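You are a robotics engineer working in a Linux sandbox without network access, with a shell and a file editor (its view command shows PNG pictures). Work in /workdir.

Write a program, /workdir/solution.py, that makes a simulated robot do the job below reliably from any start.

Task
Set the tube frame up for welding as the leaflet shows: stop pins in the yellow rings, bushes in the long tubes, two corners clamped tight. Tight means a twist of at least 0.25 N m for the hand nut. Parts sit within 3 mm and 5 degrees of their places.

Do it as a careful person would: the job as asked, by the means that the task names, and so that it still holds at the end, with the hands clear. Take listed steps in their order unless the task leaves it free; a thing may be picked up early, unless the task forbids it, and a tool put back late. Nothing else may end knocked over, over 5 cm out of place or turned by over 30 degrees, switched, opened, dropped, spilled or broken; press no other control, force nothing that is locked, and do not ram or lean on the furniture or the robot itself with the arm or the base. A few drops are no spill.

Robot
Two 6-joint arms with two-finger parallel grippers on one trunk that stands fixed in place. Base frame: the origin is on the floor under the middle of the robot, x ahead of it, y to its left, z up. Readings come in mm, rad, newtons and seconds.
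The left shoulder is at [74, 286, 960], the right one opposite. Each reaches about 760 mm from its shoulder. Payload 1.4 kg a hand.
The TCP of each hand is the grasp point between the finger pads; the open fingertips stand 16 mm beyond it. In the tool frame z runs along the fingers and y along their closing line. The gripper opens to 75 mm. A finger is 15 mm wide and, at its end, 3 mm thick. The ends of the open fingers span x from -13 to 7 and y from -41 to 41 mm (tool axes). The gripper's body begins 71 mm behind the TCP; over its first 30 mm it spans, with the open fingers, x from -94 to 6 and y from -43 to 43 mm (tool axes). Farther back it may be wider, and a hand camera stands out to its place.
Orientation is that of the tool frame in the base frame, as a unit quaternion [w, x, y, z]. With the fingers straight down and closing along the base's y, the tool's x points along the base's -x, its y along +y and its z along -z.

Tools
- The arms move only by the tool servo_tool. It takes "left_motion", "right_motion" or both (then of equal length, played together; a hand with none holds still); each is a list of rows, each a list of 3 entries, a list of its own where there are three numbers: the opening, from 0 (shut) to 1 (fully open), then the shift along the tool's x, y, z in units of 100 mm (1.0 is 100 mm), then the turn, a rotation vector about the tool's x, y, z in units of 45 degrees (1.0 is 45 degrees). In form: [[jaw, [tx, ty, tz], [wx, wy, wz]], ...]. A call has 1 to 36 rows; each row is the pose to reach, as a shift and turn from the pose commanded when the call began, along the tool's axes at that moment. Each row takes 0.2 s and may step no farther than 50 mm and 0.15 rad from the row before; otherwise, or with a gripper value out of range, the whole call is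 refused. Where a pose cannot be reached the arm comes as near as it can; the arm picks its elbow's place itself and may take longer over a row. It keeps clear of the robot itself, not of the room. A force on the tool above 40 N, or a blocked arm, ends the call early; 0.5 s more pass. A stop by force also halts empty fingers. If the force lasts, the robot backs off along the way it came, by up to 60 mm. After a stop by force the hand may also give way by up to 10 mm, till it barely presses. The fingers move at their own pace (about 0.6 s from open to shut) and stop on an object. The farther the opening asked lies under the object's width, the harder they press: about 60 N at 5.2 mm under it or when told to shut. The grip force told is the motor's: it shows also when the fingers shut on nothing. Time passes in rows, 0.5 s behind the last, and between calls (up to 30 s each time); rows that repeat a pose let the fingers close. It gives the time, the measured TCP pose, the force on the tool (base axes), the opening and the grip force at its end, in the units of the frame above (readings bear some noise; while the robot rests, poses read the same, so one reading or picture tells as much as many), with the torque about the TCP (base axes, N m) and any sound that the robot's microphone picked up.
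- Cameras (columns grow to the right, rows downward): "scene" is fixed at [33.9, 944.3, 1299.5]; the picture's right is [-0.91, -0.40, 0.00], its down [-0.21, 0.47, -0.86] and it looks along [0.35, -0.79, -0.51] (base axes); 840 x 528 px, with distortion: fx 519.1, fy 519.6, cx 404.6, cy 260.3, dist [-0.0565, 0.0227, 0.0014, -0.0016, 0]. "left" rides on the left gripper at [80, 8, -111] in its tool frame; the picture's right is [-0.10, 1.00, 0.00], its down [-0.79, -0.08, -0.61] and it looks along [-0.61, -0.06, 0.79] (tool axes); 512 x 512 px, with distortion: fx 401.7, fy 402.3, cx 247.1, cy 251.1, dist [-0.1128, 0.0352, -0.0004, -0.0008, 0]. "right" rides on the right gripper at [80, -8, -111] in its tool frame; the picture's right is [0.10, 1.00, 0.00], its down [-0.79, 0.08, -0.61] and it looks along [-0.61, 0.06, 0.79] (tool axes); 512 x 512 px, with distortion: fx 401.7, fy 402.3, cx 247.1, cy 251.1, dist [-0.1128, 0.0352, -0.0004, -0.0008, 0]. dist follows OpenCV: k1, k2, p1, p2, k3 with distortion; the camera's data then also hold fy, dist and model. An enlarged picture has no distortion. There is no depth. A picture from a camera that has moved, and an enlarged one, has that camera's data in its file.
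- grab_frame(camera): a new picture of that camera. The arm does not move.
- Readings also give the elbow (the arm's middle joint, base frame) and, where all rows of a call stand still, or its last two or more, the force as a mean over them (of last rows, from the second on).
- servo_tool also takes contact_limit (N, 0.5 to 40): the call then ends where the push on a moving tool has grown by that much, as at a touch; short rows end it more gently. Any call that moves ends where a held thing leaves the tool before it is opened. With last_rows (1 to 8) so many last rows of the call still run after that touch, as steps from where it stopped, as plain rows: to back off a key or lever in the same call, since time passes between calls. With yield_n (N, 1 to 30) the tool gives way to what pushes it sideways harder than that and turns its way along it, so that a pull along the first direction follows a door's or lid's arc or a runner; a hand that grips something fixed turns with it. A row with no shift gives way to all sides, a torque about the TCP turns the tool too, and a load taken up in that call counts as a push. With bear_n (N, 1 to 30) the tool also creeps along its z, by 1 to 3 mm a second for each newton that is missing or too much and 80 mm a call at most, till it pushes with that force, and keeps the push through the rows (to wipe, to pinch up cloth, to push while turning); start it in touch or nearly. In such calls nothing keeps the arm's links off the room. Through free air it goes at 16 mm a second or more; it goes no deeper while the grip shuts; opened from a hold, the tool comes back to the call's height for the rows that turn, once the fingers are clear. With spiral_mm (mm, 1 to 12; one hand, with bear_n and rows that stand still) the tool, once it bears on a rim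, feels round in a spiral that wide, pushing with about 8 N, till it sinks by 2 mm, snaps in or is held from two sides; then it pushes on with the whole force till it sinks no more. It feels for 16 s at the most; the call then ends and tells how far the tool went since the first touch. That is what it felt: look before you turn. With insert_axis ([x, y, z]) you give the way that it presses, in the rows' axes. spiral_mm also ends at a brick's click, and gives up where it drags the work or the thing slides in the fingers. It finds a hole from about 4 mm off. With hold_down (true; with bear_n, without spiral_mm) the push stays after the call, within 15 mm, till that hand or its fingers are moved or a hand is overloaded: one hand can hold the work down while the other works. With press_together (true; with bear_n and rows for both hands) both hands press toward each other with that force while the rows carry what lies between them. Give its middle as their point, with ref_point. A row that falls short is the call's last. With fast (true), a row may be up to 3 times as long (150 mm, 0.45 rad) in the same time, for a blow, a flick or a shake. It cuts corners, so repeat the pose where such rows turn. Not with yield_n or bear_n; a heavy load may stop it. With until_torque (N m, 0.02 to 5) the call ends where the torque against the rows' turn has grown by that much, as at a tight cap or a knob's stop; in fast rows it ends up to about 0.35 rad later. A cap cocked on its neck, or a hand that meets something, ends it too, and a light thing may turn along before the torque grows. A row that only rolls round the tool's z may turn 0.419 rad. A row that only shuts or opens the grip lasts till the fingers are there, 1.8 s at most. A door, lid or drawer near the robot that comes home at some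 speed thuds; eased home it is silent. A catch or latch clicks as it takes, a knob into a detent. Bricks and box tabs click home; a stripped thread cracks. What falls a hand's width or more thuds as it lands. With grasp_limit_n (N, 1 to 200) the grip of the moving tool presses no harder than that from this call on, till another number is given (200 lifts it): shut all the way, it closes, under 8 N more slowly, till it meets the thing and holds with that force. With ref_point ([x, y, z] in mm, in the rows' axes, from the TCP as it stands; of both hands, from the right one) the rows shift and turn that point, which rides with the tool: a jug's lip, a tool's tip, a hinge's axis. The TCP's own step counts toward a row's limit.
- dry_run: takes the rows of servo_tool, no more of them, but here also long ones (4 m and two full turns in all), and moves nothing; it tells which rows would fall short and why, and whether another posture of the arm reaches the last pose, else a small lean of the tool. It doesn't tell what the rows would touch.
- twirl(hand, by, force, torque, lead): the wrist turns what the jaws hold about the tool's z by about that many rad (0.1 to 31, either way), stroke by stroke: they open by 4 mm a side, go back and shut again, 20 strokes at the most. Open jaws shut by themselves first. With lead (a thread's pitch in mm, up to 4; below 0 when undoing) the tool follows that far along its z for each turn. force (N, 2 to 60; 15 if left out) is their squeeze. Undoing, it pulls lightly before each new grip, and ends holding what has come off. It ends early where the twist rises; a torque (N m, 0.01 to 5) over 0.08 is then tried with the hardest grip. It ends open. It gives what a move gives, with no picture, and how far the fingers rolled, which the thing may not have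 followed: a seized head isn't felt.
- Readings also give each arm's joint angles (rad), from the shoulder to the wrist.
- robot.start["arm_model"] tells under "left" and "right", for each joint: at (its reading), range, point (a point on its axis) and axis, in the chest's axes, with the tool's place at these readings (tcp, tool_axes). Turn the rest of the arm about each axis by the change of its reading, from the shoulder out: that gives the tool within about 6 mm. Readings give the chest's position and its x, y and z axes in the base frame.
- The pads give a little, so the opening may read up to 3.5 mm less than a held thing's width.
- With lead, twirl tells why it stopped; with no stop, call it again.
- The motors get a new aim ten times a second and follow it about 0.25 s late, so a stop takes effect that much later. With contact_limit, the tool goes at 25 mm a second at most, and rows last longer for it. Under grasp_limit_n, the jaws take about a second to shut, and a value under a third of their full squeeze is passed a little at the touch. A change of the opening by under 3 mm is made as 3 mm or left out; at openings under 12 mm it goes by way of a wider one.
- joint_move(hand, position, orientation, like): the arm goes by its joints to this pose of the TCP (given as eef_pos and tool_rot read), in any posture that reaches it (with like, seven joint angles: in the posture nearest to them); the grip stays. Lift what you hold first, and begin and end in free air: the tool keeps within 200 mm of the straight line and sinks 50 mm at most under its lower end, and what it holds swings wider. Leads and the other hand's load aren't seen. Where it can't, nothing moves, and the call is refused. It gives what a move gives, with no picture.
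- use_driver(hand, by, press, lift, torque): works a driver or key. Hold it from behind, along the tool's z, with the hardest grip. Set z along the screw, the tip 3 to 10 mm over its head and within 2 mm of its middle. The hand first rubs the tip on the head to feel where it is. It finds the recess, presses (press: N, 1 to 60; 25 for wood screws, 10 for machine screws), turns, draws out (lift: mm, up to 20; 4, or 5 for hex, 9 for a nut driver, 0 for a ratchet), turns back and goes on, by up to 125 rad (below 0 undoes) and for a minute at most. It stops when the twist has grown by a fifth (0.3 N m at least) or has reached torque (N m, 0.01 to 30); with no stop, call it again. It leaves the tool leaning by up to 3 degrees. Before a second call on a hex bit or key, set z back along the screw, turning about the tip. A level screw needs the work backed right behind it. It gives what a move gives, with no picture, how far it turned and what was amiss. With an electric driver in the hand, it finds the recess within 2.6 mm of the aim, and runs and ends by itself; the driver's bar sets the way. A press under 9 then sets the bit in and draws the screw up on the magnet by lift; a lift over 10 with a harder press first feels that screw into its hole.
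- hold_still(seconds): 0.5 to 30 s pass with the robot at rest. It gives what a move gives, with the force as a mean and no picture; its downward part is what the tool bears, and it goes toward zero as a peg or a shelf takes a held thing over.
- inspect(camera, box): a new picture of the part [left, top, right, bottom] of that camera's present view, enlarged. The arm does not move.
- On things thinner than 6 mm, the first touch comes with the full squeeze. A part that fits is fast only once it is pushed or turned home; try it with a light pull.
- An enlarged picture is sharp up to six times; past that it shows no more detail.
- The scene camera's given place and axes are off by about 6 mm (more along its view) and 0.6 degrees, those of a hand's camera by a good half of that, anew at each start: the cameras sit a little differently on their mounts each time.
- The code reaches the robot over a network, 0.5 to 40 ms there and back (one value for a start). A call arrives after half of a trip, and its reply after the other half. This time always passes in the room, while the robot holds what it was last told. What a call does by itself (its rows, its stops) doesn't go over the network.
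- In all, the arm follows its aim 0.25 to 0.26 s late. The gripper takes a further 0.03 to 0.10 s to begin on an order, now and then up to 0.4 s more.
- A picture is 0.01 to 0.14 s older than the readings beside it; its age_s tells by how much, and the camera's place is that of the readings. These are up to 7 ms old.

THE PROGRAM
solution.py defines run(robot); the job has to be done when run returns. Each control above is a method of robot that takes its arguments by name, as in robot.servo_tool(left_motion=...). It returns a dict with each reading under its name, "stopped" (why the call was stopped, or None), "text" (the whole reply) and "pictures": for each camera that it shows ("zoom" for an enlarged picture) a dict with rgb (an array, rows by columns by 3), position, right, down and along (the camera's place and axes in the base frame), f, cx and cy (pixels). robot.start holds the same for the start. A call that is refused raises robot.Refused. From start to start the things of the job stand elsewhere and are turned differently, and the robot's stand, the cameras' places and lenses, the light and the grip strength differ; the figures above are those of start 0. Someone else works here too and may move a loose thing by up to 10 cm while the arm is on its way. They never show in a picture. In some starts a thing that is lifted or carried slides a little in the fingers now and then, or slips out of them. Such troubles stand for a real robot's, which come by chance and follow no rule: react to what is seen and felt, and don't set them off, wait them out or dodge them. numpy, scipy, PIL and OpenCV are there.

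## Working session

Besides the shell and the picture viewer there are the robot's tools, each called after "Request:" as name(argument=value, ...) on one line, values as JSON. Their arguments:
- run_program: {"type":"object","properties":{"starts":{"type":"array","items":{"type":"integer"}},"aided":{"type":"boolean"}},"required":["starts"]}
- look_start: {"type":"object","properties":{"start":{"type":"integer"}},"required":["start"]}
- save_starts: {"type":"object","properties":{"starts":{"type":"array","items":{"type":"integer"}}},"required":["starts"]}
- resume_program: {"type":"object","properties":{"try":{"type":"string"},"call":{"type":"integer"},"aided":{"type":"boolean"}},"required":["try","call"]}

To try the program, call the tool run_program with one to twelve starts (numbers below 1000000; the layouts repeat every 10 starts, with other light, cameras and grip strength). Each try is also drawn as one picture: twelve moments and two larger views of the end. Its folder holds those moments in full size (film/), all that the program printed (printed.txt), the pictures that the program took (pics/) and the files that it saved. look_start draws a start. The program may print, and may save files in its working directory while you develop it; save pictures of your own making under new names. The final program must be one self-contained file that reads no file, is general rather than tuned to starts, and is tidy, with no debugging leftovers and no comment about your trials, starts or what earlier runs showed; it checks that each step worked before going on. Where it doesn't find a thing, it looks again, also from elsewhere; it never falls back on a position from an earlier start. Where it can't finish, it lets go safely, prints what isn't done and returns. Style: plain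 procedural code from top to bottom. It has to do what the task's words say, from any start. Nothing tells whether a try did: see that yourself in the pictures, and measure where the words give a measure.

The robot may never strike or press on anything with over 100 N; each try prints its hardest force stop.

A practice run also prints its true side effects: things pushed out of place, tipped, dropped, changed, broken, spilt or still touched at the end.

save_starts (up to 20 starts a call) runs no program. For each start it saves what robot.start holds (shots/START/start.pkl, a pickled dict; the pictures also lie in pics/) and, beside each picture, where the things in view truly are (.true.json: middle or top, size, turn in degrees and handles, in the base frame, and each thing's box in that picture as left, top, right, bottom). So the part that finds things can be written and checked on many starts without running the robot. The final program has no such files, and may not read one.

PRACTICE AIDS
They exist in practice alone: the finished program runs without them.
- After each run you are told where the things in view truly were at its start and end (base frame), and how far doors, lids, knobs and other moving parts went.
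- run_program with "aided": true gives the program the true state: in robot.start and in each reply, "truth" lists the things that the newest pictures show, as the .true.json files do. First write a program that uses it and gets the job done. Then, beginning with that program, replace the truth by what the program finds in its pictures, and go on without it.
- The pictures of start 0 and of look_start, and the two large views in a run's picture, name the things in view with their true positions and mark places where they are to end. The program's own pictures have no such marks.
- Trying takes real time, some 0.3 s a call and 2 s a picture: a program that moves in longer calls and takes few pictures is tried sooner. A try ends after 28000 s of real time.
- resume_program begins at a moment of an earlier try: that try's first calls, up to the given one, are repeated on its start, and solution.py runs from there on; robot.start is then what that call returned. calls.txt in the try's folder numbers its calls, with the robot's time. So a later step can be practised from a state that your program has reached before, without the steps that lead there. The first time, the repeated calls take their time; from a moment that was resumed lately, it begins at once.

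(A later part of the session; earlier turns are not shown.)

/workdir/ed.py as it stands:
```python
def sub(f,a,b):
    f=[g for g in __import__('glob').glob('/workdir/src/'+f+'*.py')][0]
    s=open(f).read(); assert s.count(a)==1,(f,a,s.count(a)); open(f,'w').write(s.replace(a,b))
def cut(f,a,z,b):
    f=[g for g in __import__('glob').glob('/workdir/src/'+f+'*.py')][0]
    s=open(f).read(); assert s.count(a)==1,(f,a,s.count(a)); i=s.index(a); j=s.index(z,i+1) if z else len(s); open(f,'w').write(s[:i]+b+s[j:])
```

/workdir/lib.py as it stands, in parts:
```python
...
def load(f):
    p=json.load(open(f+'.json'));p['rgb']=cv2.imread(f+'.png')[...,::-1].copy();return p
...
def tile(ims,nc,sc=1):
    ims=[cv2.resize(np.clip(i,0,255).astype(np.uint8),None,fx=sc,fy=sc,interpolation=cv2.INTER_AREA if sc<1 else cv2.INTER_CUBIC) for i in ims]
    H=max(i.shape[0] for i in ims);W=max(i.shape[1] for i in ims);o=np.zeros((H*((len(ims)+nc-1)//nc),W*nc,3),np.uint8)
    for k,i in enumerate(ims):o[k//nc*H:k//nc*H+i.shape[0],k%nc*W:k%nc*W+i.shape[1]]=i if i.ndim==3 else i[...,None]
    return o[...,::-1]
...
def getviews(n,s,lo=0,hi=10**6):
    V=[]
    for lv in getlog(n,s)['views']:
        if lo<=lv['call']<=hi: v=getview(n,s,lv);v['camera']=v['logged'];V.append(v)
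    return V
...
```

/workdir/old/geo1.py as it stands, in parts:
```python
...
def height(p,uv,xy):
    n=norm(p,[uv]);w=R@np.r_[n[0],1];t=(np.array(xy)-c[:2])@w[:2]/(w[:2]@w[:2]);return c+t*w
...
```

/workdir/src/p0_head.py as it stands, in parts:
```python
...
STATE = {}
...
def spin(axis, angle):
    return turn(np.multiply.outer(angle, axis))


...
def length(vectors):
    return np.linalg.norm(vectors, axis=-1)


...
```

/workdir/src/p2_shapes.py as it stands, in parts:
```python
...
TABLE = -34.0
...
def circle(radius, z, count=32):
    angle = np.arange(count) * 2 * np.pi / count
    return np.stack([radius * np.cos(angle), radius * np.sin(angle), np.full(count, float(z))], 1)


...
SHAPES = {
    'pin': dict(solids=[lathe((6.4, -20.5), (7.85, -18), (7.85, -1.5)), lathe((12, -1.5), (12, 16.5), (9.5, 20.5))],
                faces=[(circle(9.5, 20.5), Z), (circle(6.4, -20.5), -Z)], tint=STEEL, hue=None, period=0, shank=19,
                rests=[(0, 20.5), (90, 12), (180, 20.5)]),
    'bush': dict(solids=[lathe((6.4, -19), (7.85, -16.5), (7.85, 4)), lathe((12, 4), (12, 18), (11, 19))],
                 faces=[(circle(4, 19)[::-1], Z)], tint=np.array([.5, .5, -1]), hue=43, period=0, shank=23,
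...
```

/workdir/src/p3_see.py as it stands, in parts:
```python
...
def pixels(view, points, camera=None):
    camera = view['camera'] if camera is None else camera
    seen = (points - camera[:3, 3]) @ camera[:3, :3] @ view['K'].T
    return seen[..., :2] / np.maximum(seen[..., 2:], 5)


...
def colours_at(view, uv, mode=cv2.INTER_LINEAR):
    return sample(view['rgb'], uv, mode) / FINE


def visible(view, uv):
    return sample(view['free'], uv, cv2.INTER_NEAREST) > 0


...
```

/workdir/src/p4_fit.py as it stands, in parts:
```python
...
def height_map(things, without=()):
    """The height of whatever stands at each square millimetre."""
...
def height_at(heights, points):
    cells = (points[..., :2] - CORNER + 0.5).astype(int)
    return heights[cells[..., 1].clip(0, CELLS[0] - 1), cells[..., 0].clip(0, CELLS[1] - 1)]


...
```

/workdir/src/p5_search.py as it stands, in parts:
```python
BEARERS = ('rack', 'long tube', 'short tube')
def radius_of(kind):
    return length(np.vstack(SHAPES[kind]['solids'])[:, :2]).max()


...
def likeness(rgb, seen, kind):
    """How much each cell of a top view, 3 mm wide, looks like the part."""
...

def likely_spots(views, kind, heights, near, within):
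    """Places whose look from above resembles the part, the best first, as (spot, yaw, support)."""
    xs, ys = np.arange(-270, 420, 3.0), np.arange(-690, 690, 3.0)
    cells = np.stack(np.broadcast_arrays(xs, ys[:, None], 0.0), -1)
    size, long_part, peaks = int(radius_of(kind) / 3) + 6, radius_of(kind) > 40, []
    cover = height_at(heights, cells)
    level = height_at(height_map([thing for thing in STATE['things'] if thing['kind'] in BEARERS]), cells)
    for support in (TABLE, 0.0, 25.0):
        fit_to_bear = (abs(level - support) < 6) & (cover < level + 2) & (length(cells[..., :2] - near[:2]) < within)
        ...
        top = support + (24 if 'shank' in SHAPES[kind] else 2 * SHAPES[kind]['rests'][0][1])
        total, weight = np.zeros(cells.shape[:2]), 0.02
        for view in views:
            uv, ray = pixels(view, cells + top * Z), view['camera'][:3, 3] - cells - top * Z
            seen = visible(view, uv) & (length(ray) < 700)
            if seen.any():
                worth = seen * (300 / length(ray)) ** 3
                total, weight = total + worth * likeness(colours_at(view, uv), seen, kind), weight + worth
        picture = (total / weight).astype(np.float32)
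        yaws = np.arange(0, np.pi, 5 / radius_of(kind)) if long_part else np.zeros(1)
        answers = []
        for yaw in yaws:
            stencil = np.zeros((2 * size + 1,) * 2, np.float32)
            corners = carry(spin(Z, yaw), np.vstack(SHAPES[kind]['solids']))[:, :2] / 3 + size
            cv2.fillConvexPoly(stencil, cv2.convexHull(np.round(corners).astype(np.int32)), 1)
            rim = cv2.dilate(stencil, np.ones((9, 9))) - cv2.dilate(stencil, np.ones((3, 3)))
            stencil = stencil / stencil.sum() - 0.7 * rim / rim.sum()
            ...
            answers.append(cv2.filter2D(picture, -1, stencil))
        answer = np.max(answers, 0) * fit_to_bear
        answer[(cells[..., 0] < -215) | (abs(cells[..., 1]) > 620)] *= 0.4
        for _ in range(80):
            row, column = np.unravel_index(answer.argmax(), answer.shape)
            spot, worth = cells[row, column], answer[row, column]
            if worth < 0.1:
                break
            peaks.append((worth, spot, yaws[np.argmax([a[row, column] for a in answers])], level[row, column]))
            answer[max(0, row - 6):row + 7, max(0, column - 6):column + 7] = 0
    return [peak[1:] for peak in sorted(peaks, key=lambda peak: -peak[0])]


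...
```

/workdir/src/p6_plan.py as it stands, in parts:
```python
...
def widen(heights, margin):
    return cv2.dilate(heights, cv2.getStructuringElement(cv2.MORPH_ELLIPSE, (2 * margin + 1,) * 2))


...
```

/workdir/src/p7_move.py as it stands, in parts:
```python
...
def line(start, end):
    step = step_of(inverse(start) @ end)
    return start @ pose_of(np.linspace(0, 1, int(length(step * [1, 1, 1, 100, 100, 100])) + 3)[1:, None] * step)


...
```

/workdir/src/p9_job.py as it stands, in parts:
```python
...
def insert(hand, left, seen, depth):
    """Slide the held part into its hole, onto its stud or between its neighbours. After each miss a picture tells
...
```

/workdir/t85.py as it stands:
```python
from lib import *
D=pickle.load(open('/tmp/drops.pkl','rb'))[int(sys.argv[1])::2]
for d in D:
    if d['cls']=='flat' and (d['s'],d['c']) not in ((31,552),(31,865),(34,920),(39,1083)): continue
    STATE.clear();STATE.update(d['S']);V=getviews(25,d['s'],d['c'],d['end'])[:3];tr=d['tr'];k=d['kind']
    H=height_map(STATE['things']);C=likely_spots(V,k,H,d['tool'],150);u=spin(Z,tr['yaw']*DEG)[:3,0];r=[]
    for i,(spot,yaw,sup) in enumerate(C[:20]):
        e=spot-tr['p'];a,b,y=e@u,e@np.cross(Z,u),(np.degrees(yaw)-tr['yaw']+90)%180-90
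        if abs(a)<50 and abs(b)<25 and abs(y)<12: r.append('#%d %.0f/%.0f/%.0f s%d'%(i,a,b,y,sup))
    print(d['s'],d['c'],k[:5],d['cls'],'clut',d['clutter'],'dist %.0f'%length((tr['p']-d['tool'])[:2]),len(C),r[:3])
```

View /tmp/m.png

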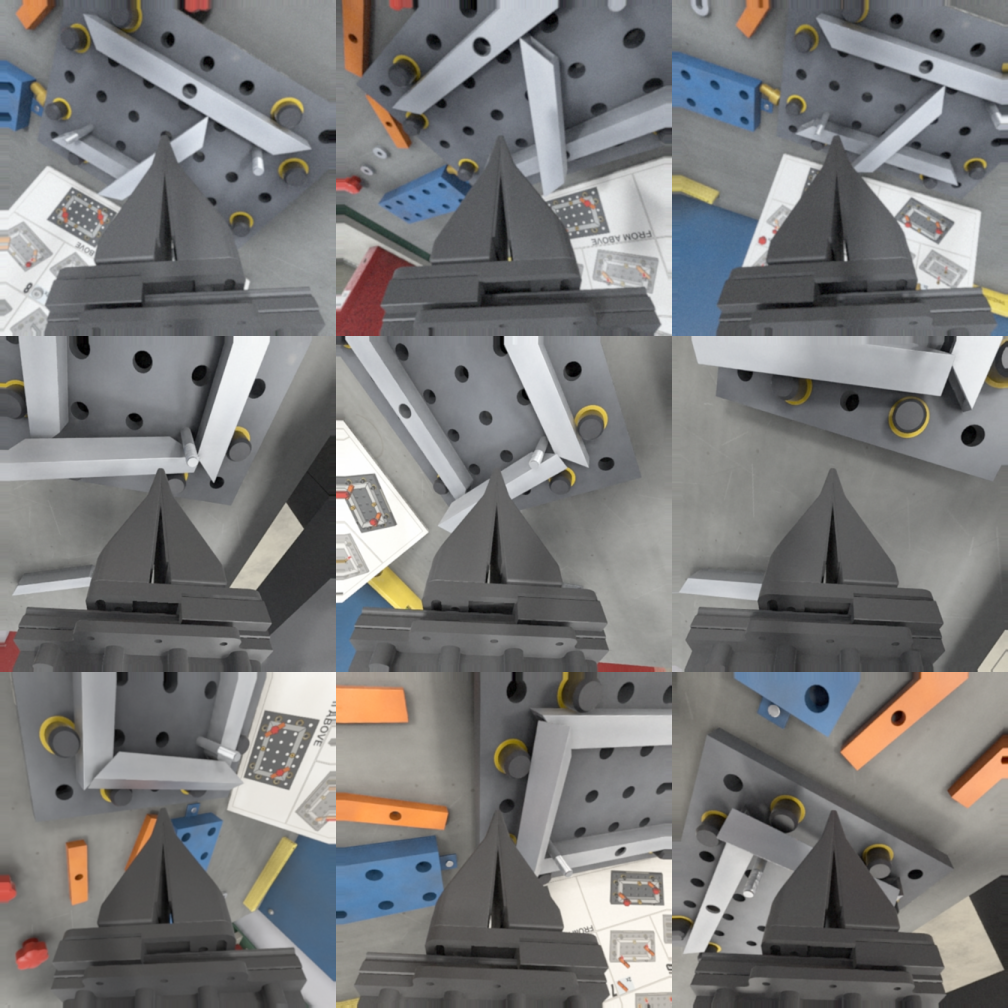

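```bash
cd /workdir; cat > /tmp/e.py <<'E'
import sys; sys.path.insert(0,'/workdir')
from ed import *
cut('p5','def likely_spots(views','        picture = (total','''def likely_spots(views, kind, heights, near, within, fallen=False):
    """Places whose look from above resembles the part, the best first, as (spot, yaw, support). A fallen part may
    lie at any height."""
    xs, ys = np.arange(-270, 420, 3.0), np.arange(-690, 690, 3.0)
    cells = np.stack(np.broadcast_arrays(xs, ys[:, None], 0.0), -1)
    size, long_part, peaks = int(radius_of(kind) / 3) + 6, radius_of(kind) > 40, []
    cover = height_at(heights, cells)
    bearers = height_map([thing for thing in STATE['things'] if thing['kind'] in BEARERS])
    level = height_at(bearers, cells)
    for support in (TABLE, -17.0, 0.0, 13.0, 25.0) if fallen else (TABLE, 0.0, 25.0):
        fit_to_bear = (abs(level - support) < 6) & (cover < level + 2)
        if fallen:
            fit_to_bear = (cover < support + 26) & (support < widen(cover, size) + 3)
        fit_to_bear &= length(cells[..., :2] - near[:2]) < within
        if not fit_to_bear.any():
            continue
        top = support + (24 if 'shank' in SHAPES[kind] else 2 * SHAPES[kind]['rests'][0][1])
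        total, weight = np.zeros(cells.shape[:2]), 0.02
        for view in views:
            uv, ray = pixels(view, cells + top * Z), view['camera'][:3, 3] - cells - top * Z
            seen = visible(view, uv) & (length(ray) < 700)
            if seen.any():
                worth = seen * (300 / length(ray)) ** 3
                like = likeness(colours_at(view, uv), seen, kind)
                if fallen and 'tube' in kind:
                    like *= height_at(bearers, cells + ray * (25 - top) / ray[..., 2:]) < 20
                total, weight = total + worth * like, weight + worth
''')
sub('p5','''np.argmax([a[row, column] for a in answers])], level[row, column]))''','''np.argmax([a[row, column] for a in answers])], support if fallen else level[row, column]))''')
E
python3 /tmp/e.py; sed -i "s/C=likely_spots(V,k,H,d\['tool'\],150)/t0=time.time();C=likely_spots(V,k,H,d['tool'],150,True)/; s/len(C),r\[:3\])/len(C),r[:4],'%.1fs'%(time.time()-t0))/" t85.py; (python3 t85.py 0 > /tmp/a.txt 2>&1 &  python3 t85.py 1 > /tmp/b.txt 2>&1; wait); sort /tmp/a.txt /tmp/b.txt | tr -d "'"
```

```text
30 626 short TILT clut 0 dist 72 359 [#3 -10/1/-0 s13] 1.5s
30 663 short TILT clut 0 dist 6 370 [#4 5/1/0 s0, #5 -40/-2/7 s0, #8 -16/-0/3 s0, #12 -43/-8/11 s13] 1.4s
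30 868 short TILT clut 0 dist 84 368 [#1 8/-3/3 s-34, #3 20/1/-0 s0, #11 42/1/-0 s0, #14 29/-3/6 s-34] 1.5s
31 1244 bar TILT clut 2 dist 61 135 [#0 -39/20/-2 s-17, #1 -24/13/-2 s-34, #2 -3/10/-8 s-17, #3 -48/23/-2 s0] 1.4s
31 362 long  side clut 0 dist 19 353 [#0 16/-3/-0 s0, #1 -5/-5/2 s0, #2 -5/4/-2 s-17, #3 -26/-4/-0 s0] 2.1s
31 426 long  TILT clut 0 dist 73 382 [#0 23/2/-3 s-17, #1 28/9/-7 s0, #2 4/12/-7 s0, #3 -1/5/-3 s-17] 2.2s
31 552 short flat clut 0 dist 31 355 [#0 1/2/-0 s13, #1 7/-2/3 s25, #8 -20/-0/-0 s13, #10 22/-2/-3 s13] 1.4s
31 777 short TILT clut 1 dist 30 380 [#4 -4/-4/6 s0, #5 3/0/6 s13, #6 4/3/3 s25, #9 -18/1/6 s25] 1.4s
31 865 short flat clut 2 dist 12 359 [#1 -19/1/-7 s0, #3 -19/4/-7 s13, #8 -22/-3/-7 s-17, #9 2/2/0 s13] 1.5s
32 1137 short side clut 1 dist 27 364 [#14 -13/1/1 s0] 1.5s
32 1244 short side clut 1 dist 31 359 [] 1.4s
32 707 long  side clut 0 dist 41 355 [#0 -30/-4/2 s0, #1 -6/-4/2 s0, #2 19/-3/2 s0, #4 44/-1/2 s0] 2.2s
33 1021 short side clut 0 dist 68 360 [#0 -14/3/4 s-34, #1 7/2/1 s-34, #2 -35/1/4 s-34, #4 28/0/-6 s-34] 1.4s
33 358 long  side clut 0 dist 48 358 [#0 16/0/-1 s0, #1 -8/-0/-1 s0, #2 40/1/-1 s0, #3 7/-5/1 s13] 2.2s
33 431 long  side clut 0 dist 114 389 [#0 1/2/0 s-34, #1 29/2/0 s-34, #2 -37/2/0 s-34, #3 -1/23/0 s-17] 2.1s
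33 536 long  TILT clut 0 dist 77 375 [#0 -27/6/-5 s-34, #1 -33/-1/5 s0, #2 -1/1/5 s0, #3 -6/3/-3 s-34] 2.3s
33 628 long  side clut 0 dist 132 396 [#4 -35/2/-1 s-34, #5 -13/2/1 s-34, #11 -33/15/1 s-17, #12 8/2/1 s-34] 2.0s
33 912 short side clut 0 dist 61 352 [#0 5/-2/-0 s0, #5 26/-1/-0 s0, #6 -16/-2/-0 s0, #19 -10/-21/3 s25] 1.4s
34 1415 bar TILT clut 0 dist 71 125 [#1 14/7/-2 s-17, #2 15/1/4 s-34, #3 36/3/4 s-34, #4 -27/1/4 s-34] 1.4s
34 345 long  side clut 0 dist 52 363 [#0 30/-4/-2 s-17, #1 9/-2/0 s-17, #2 -12/-3/0 s-17, #5 -34/-4/0 s-17] 2.2s
34 454 long  TILT clut 0 dist 113 359 [#0 32/-0/2 s0, #1 11/-2/2 s0, #3 35/3/2 s-17, #5 -10/-3/4 s0] 2.1s
34 920 short flat clut 0 dist 176 359 [] 1.4s
35 1098 bar TILT clut 1 dist 81 125 [#0 -1/-1/-2 s0, #1 3/1/3 s-17, #2 -23/1/-2 s0, #3 21/-2/-2 s0] 1.4s
35 598 short TILT clut 0 dist 89 343 [] 1.4s
35 643 short TILT clut 0 dist 48 345 [] 1.5s
35 702 short TILT clut 2 dist 68 354 [] 1.4s
36 697 short TILT clut 0 dist 68 353 [#19 -29/3/-6 s0] 1.4s
37 1069 bar TILT clut 1 dist 61 119 [#3 17/-6/-7 s13, #13 38/-8/-7 s13] 1.4s
37 1111 bar side clut 1 dist 84 112 [#0 1/-0/-2 s-34, #1 4/-6/5 s-17, #2 10/-12/5 s0, #3 -20/0/5 s-34] 1.4s
37 762 short TILT clut 0 dist 36 353 [#0 3/11/8 s25, #7 24/11/-1 s25, #14 -19/11/8 s25] 1.4s
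37 835 short TILT clut 1 dist 28 371 [#4 -15/-11/8 s0, #7 9/-7/8 s0, #8 -3/-6/5 s13, #11 -36/-15/11 s0] 1.5s
38 1172 bar TILT clut 1 dist 25 164 [#0 -0/2/-1 s13, #1 -3/-2/-1 s0, #2 6/3/-1 s25, #3 -6/-2/-1 s-17] 1.5s
38 1223 bar side clut 1 dist 13 99 [#0 -3/1/5 s0, #1 5/2/5 s13, #2 -29/0/5 s0, #3 23/2/5 s0] 1.4s
38 625 short TILT clut 0 dist 94 348 [#0 -16/-1/2 s-17, #1 -19/-1/2 s0, #2 -40/-1/2 s0, #6 5/0/-2 s-17] 1.5s
38 683 short TILT clut 0 dist 25 340 [#1 -20/-1/6 s0] 1.4s
38 807 short TILT clut 1 dist 97 365 [#0 28/-5/1 s0, #1 17/2/4 s-17, #2 39/-12/-5 s13, #3 4/5/4 s-34] 1.4s
39 1021 bar TILT clut 0 dist 75 99 [#0 -2/-1/3 s-34, #1 -25/-1/3 s-34, #2 22/1/3 s-34, #3 -18/6/3 s-17] 1.4s
39 1083 bar flat clut 0 dist 96 107 [#0 7/2/-0 s-34, #1 18/8/-0 s-17, #2 28/1/-0 s-34, #3 49/18/-0 s13] 1.4s
39 800 short side clut 0 dist 81 362 [#2 -4/-16/4 s-17, #4 20/-12/7 s-17, #5 -8/-1/-2 s0, #6 -27/-16/1 s-17] 1.5s
```

```bash
cd /workdir; cat > t87.py <<'E'
from lib import *
D=pickle.load(open('/tmp/drops.pkl','rb'));ims=[]
_f=cv2.filter2D;P=[]
def f2(p,*a):
    if not P or P[-1] is not p: P.append(p)
    return _f(p,*a)
cv2.filter2D=f2
for s,c in ((35,643),(36,697),(32,1244),(30,626)):
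    d=[d for d in D if (d['s'],d['c'])==(s,c)][0];P.clear()
    STATE.clear();STATE.update(d['S']);V=getviews(25,d['s'],d['c'],d['end'])[:3]
    C=likely_spots(V,d['kind'],height_map(STATE['things']),d['tool'],150,True)
    for p,sup in zip(P,(TABLE,-17,0,13,25)):
        im=cv2.resize(np.dstack([p]*3)*255,None,fx=2,fy=2).clip(0,255).astype(np.uint8).copy()
        px=lambda q:(int((q[0]+270)/1.5),int((q[1]+690)/1.5))
        for spot,yaw,su in C[:15]:
            if su==sup: u=spin(Z,yaw)[:3,0]*30;cv2.line(im,px(spot-u),px(spot+u),(255,0,0),1)
        cv2.circle(im,px(d['tr']['p']),3,(0,255,0),-1)
        ims.append(im[340:580,60:300])
cv2.imwrite('/tmp/m.png',tile(ims,5,0.85))
E
python3 t87.py
```

```text
(no output)
```

View /tmp/m.png

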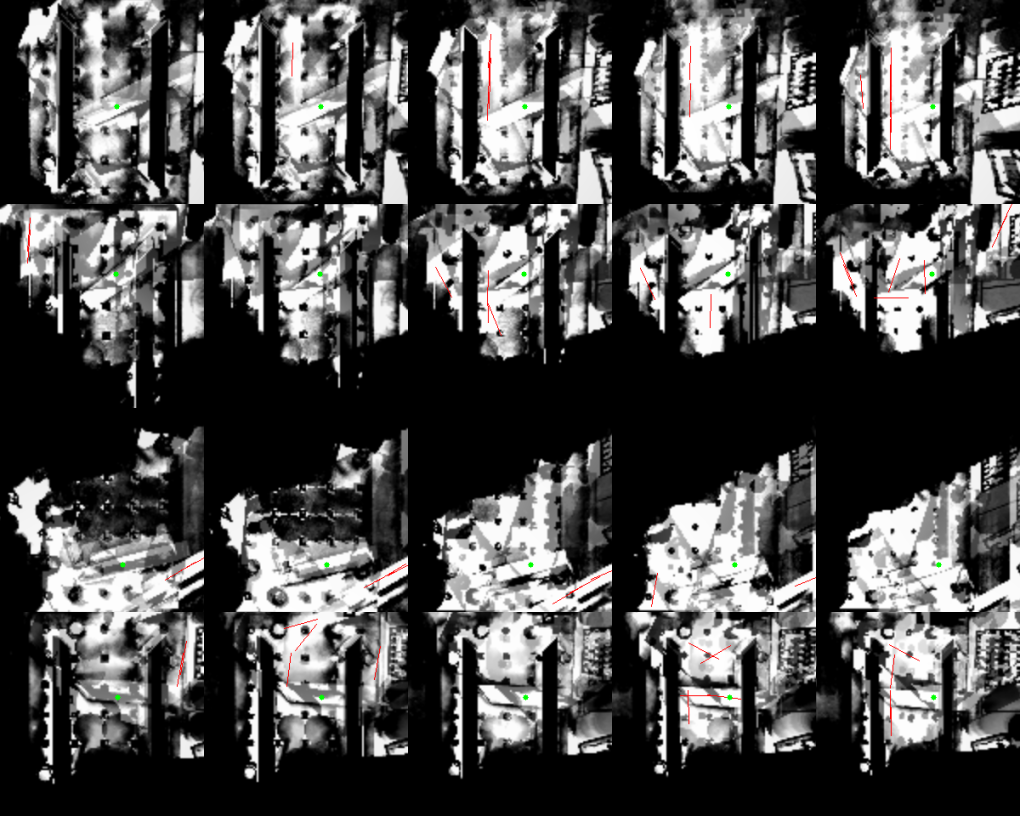

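```bash
cd /workdir; ls; wc -l src/*; cat build.py; cat dbg.py; diff -r old/src_024 src | head -400
```

```text
build.py
dbg.py
e1.py
e2.py
e3.py
e4.py
ed.py
exp_head.py
fake.py
fit3.py
kin.py
lib.py
lint.py
mont.py
old
pics
q.sh
r.py
runs
shots
solution.py
src
st0.pkl
st1.pkl
st1b.pkl
start0
t10.py
t11.py
t12.py
t13.py
t20.py
t21.py
t22.py
t23.py
t24.py
t25.py
t26.py
t3.py
t30.py
t31.py
t32.py
t33.py
t4.py
t40.py
t41.py
t42.py
t43.py
t44.py
t45.py
t46.py
t47.py
t48.py
t49.py
t5.py
t50.py
t51.py
t52.py
t53.py
t54.py
t55.py
t56.py
t57.py
t58.py
t59.py
t6.py
t60.py
t61.py
t62.py
t63.py
t64.py
t65.py
t66.py
t67.py
t68.py
t69.py
t7.py
t70.py
t71.py
t72.py
t73.py
t74.py
t75.py
t76.py
t77.py
t78.py
t79.py
t8.py
t80.py
t81.py
t82.py
t83.py
t84.py
t85.py
t86.py
t87.py
t9.py
two.sh
v.sh
vis0.py
    77 src/p0_head.py
   111 src/p1_arm.py
    80 src/p2_shapes.py
   218 src/p3_see.py
   138 src/p4_fit.py
   257 src/p5_search.py
   375 src/p6_plan.py
   265 src/p7_move.py
   174 src/p8_look.py
   618 src/p9_job.py
  2313 total
import sys,glob
s=''.join(open(f).read() for f in sorted(glob.glob('/workdir/src/p*.py')))
if sys.argv[1:]==['final']: s=''.join(l for l in s.splitlines(True) if not l.rstrip().endswith('# DBG'))
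else:
    s+=open('/workdir/dbg.py').read()
    for f in sys.argv[1:]: s+=open(f).read()
open('/workdir/solution.py','w').write(s);compile(s,'solution.py','exec');print(len(s.splitlines()),'lines')


# ---- development only
import pickle, time, os, traceback
np.set_printoptions(precision=2, suppress=True, linewidth=200)
LOG = dict(moves=[], views=[], calls=0, t=0, pics=0)
def say(*a):
    with open('log.txt', 'a') as f: print('[%d %.0fs %s]' % (LOG['calls'], LOG['t'], time.strftime('%M:%S')), *[round(float(x), 2) if isinstance(x, (float, np.floating)) else x for x in a], file=f)
def log_move(hand, commands, reply):
    a = STATE[hand]
    LOG['moves'].append(dict(hand=hand, call=LOG['calls'], before=a['command'], commands=commands, read=a['read'], held=a['held'] and a['held']['kind'], force=reply[hand + '_wrist_force'], torque=reply[hand + '_ft_torque'], width=a['width'], jaw=a['jaw'], stopped=reply['stopped'], t=reply['t']))
    if reply['stopped'] or 'short' in reply['text'] or 'heard' in reply['text'] or 'sound' in reply['text']: say('REPLY', ' | '.join(l for l in reply['text'].split('\n') if not l.startswith(('left_', 'right_', 'chest', 't:')))[:400])
def log_view(view):
    view['call'] = LOG['calls']; LOG['views'].append(view)
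    if len(LOG['views']) > 2: LOG['views'][-3] = light(LOG['views'][-3])
def light(view):
    return {k: v for k, v in view.items() if k not in ('rgb', 'frame', 'free')}
def checkpoint(tag):
    S = {k: v for k, v in STATE.items() if k not in ('robot', 'views')}
    pickle.dump(S, open('state_%04d.pkl' % LOG['calls'], 'wb')); say('checkpoint', tag)
    flush()
def flush():
    pickle.dump(dict(moves=LOG['moves'], views=[light(v) for v in LOG['views']]), open('log.pkl', 'wb'))
def off(hand, tool, point=10 * Z):
    T = tool_now(hand); d = carry(T, [point])[0] - carry(tool, [point])[0]
    x = tool[:3, 1] * [1, 1, 0]; x /= length(x)
    return np.r_[d @ np.cross(x, Z), d @ x, d[2], step_of(inverse(tool) @ T)[3:] / DEG]
def describe(m):
    f = lambda T: '%d/%d' % (np.degrees(np.arccos(np.clip(-(T @ m['grasp']['tool'])[2, 2], -1, 1))) * -np.sign((T @ m['grasp']['tool'])[2, 0] + 1e-6), np.degrees(np.arcsin(np.clip((T @ m['grasp']['tool'])[2, 1], -1, 1))))
    return '%s %.1f [%s>%s gaps %s]' % (m['hand'], m['cost'], f(m['taken']), f(m['left']), m['gaps']) + ' ROUGH %d' % m['grasp']['width'] * int(m['grasp']['rough'])
def resume(robot, path, calls):
    STATE.update(pickle.load(open(path, 'rb'))); STATE['robot'] = robot; LOG['calls'] = calls; note(robot.start)
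T0 = time.time(); CAP = [6000, 1900]
class Counted:
    def __init__(self, robot): self.r = robot; self.start = robot.start; self.Refused = robot.Refused
    def __getattr__(self, name):
        def call(**k):
            if os.path.exists('/workdir/STOP') or os.path.exists('STOP') or time.time() - T0 > CAP[0] or LOG['calls'] > CAP[1]: raise KeyboardInterrupt('cap')
            r = getattr(self.r, name)(**k); LOG['calls'] += 1; LOG['t'] = r.get('t', LOG['t']); LOG['last'] = r
            return r
        return call
_run = run
def run(robot):
    try: _run(Counted(robot))
    except BaseException: say(traceback.format_exc()); print(traceback.format_exc()[-600:])
    checkpoint('end')
    import resource; say('memory', resource.getrusage(0).ru_maxrss // 1000, 'cpu', time.process_time(), 'real', time.time() - T0)
diff -r old/src_024/p5_search.py src/p5_search.py
97a98,121
> def propped(kind, T, heights):
>     """The pose in which a long part comes to rest on what lies beneath it, when it is let down over T."""
>     pitch, roll, _ = box(range(-42, 43, 2), range(-40, 41, 5), (0,)).T * DEG
>     side = np.pi / 2 * round(np.arctan2(T[2, 1], T[2, 2]) / (np.pi / 2))
>     poses = shift(T[:3, 3]) @ spin(Z, yaw_of(T)) @ spin(Y, pitch) @ spin(X, side + roll)
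>     lifts = overlap(heights, poses, part_points(kind), 0)
>     return shift(lifts.min() * Z) @ poses[lifts.argmin()]
> 
> 
> def locate_propped(views, kind, spot, yaw, heights):
>     """Like locate, for a long part that has fallen across something."""
>     finds = []
>     for flip, (roll, _) in itertools.product(range(0, SHAPES[kind]['period'], 180), SHAPES[kind]['rests']):
>         T = shift(spot) @ spin(Z, yaw + flip * DEG) @ spin(X, roll * DEG)
>         near = best_views(views, kind, T, None, 4)
>         if not near:
>             return 0.0, T
>         for radius in (21, 9):
>             T = slide(near, kind, propped(kind, T, heights), square(radius, 3), 3, heights)[1]
>         T = refine(near, kind, T, T, [4, 3, 3, 0.15, 0.06, 0.04], heights, (8, 6, 4, 3, 2))
>         finds.append(locate(near, kind, [(0, T)], 3, heights))
>     return max(finds, key=lambda found: found[0])
> 
> 
112,113c136,138
< def likely_spots(views, kind, heights, near, within):
<     """Places whose look from above resembles the part, the best first, as (spot, yaw, support)."""
---
> def likely_spots(views, kind, heights, near, within, fallen=False):
>     """Places whose look from above resembles the part, the best first, as (spot, yaw, support). A fallen part may
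>     lie at any height."""
118,120c143,149
<     level = height_at(height_map([thing for thing in STATE['things'] if thing['kind'] in BEARERS]), cells)
<     for support in (TABLE, 0.0, 25.0):
<         fit_to_bear = (abs(level - support) < 6) & (cover < level + 2) & (length(cells[..., :2] - near[:2]) < within)
---
>     bearers = height_map([thing for thing in STATE['things'] if thing['kind'] in BEARERS])
>     level = height_at(bearers, cells)
>     for support in (TABLE, -17.0, 0.0, 13.0, 25.0) if fallen else (TABLE, 0.0, 25.0):
>         fit_to_bear = (abs(level - support) < 6) & (cover < level + 2)
>         if fallen:
>             fit_to_bear = (cover < support + 26) & (support < widen(cover, size) + 3)
>         fit_to_bear &= length(cells[..., :2] - near[:2]) < within
130c159,162
<                 total, weight = total + worth * likeness(colours_at(view, uv), seen, kind), weight + worth
---
>                 like = likeness(colours_at(view, uv), seen, kind)
>                 if fallen and 'tube' in kind:
>                     like *= height_at(bearers, cells + ray * (25 - top) / ray[..., 2:]) < 20
>                 total, weight = total + worth * like, weight + worth
150c182
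<             peaks.append((worth, spot, yaws[np.argmax([a[row, column] for a in answers])], level[row, column]))
---
>             peaks.append((worth, spot, yaws[np.argmax([a[row, column] for a in answers])], support if fallen else level[row, column]))
diff -r old/src_024/p6_plan.py src/p6_plan.py
36a37,40
> def is_toppled(T):
>     return abs(T[..., 2, 2]) < 0.9
> 
> 
39c43
<     return not span_of(kind) and abs(T[2, 2]) < 0.9
---
>     return not span_of(kind) and is_toppled(T)
89,92c93,95
< @functools.lru_cache(None)
< def grasps_of(kind, rough=False):
<     """Tool poses in the part's frame, with what each costs, its width and whether it is a rough one."""
<     width, lowest, places = GRIPS[kind]
---
> def plain_grasps(kind, lowest):
>     """Grasps from above, leaning along the part's x, whose fingertips reach down to this height in its frame."""
>     width, _, places = GRIPS[kind]
97d99
<     grasps = list(rough_grasps(kind)) if rough and kind != 'washer' else []
101,102c103,119
<         grasps.append((downward([place, 0, lowest + depth], yaw, lean) @ shift(-pad),
<                        (place / 30) ** 2 + 0.3 * ('shank' in SHAPES[kind] and lean < 0.1), width, False))
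---
>         yield (downward([place, 0, lowest + depth], yaw, lean) @ shift(-pad),
>                (place / 30) ** 2 + 0.3 * ('shank' in SHAPES[kind] and lean < 0.1), width, False)
> 
> 
> def edge_grasps(kind):
>     """Shallow grasps of a long part that lies on its side. They serve only to roll it back."""
>     for roll, (tool, cost, _, _) in itertools.product((-90, 90), plain_grasps(kind, 1)):
>         if cost < 0.3 and tool[2, 2] < -0.75:
>             yield spin(X, roll * DEG) @ tool, cost, 2 * SHAPES[kind]['rests'][0][1], True
> 
> 
> @functools.lru_cache(None)
> def grasps_of(kind, toppled=False):
>     """Tool poses in the part's frame, with what each costs, its width and whether it is a rough one."""
>     grasps = list(plain_grasps(kind, GRIPS[kind][1]))
>     if toppled and kind != 'washer':
>         grasps += edge_grasps(kind) if span_of(kind) else rough_grasps(kind)
106,107c123,125
< def stances(kind, T, may_roll=True):
<     """Poses in which the part may be taken from T or left there, and what each costs."""
---
> def stances(kind, T, rolls=(0, 6, -6, 12, -12, 18, -18, 24, -24)):
>     """Poses in which the part may be taken from T or left there, and what each costs. A long one may be rolled
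>     about a lower edge by these degrees."""
111,115c129,133
<     rolls = np.array([0, 6, -6, 12, -12, 18, -18, 24, -24][:9 if may_roll else 1])
<     edges = -np.c_[0 * rolls, np.sign(rolls) * GRIPS[kind][0] / 2, 0 * rolls + SHAPES[kind]['rests'][0][1]]
<     rolled = shift(edges) @ spin(X, rolls * DEG) @ shift(-edges)
<     poses = (T @ spin(Z, np.arange(0, 360, period) * DEG))[:, None] @ rolled
<     return poses.reshape(-1, 4, 4), np.tile(abs(rolls) / 7, len(poses))
---
>     starts, rolled = (T @ spin(Z, np.arange(0, 360, period) * DEG))[:, None], spin(X, np.array(rolls) * DEG)
>     edges = box((0,), (-1, 1), (-1, 1)) * [0, GRIPS[kind][0] / 2, SHAPES[kind]['rests'][0][1]]
>     edges = edges[carry(starts @ rolled, edges)[..., 2].argmin(-1)]
>     poses = starts @ shift(edges) @ rolled @ shift(-edges)
>     return poses.reshape(-1, 4, 4), np.tile(np.minimum(np.abs(rolls), 24) / 7, len(poses))
130c148,150
<     tried[int(is_lying(kind, poses[0])):, grasps['rough']] = False
---
>     tried[:, grasps['rough']] &= is_toppled(poses)[:, None]
>     if not span_of(kind):
>         tried[1:, grasps['rough']] = False
183c203
<     grasps = grasps_of(kind, thorough and is_lying(kind, thing['T']))
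---
>     grasps = grasps_of(kind, thorough and is_toppled(thing['T']))
192c212,213
<         options += [chances(kind, *stances(kind, T, False), grasps, maps) for T in places[len(goals):]]
---
>         rolls = (0, 35, -35) if grasps['rough'].any() else (0,)
>         options += [chances(kind, *stances(kind, T, rolls), grasps, maps) for T in places[len(goals):]]
279c300
<         return ways_to_take(kind, poses[-1], grasps_of(kind, is_lying(kind, poses[-1])), maps)[0].min()
---
>         return ways_to_take(kind, poses[-1], grasps_of(kind, is_toppled(poses[-1])), maps)[0].min()
diff -r old/src_024/p9_job.py src/p9_job.py
36a37,38
>     thing['T'] = T
>     gone = not thing['placed'] and (score < 0.5 or ends_fit([view], thing) < 0.65)
38c40
<     if not thing['placed'] and (score < 0.5 or ends_fit([view], thing) < 0.7):
---
>     if gone:
75c77
<     if not (13 < arm['width'] < width + 4 if rough else -4.5 < arm['width'] - width < (4.5 if kind == 'nut' else 2)):
---
>     if not (min(13, width - 4.5) if rough else width - 4.5) < arm['width'] < width + 2 + 2.5 * (rough or kind == 'nut'):
245,246c247,252
<     arm = STATE[hand]
<     if span_of(arm['held']['kind']) or arm['held']['kind'] == 'nut':
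---
>     """Open the hand and lift it. A part that stands on one edge has to bear on that first, or the hand would spring
>     up and throw it back. The finger under it is then drawn out."""
>     arm, on_edge = STATE[hand], abs(tool_now(hand)[2, 1]) > 0.7
>     if on_edge:
>         play(hand, np.linspace(arm['command'], pressing(hand, [arm['read']], PAD, -2 * Z)[0], 7)[1:])
>     elif span_of(arm['held']['kind']) or arm['held']['kind'] == 'nut':
250a257,258
>     if on_edge:
>         glide(hand, [tool_now(hand) @ shift(-32 * Z)])
```

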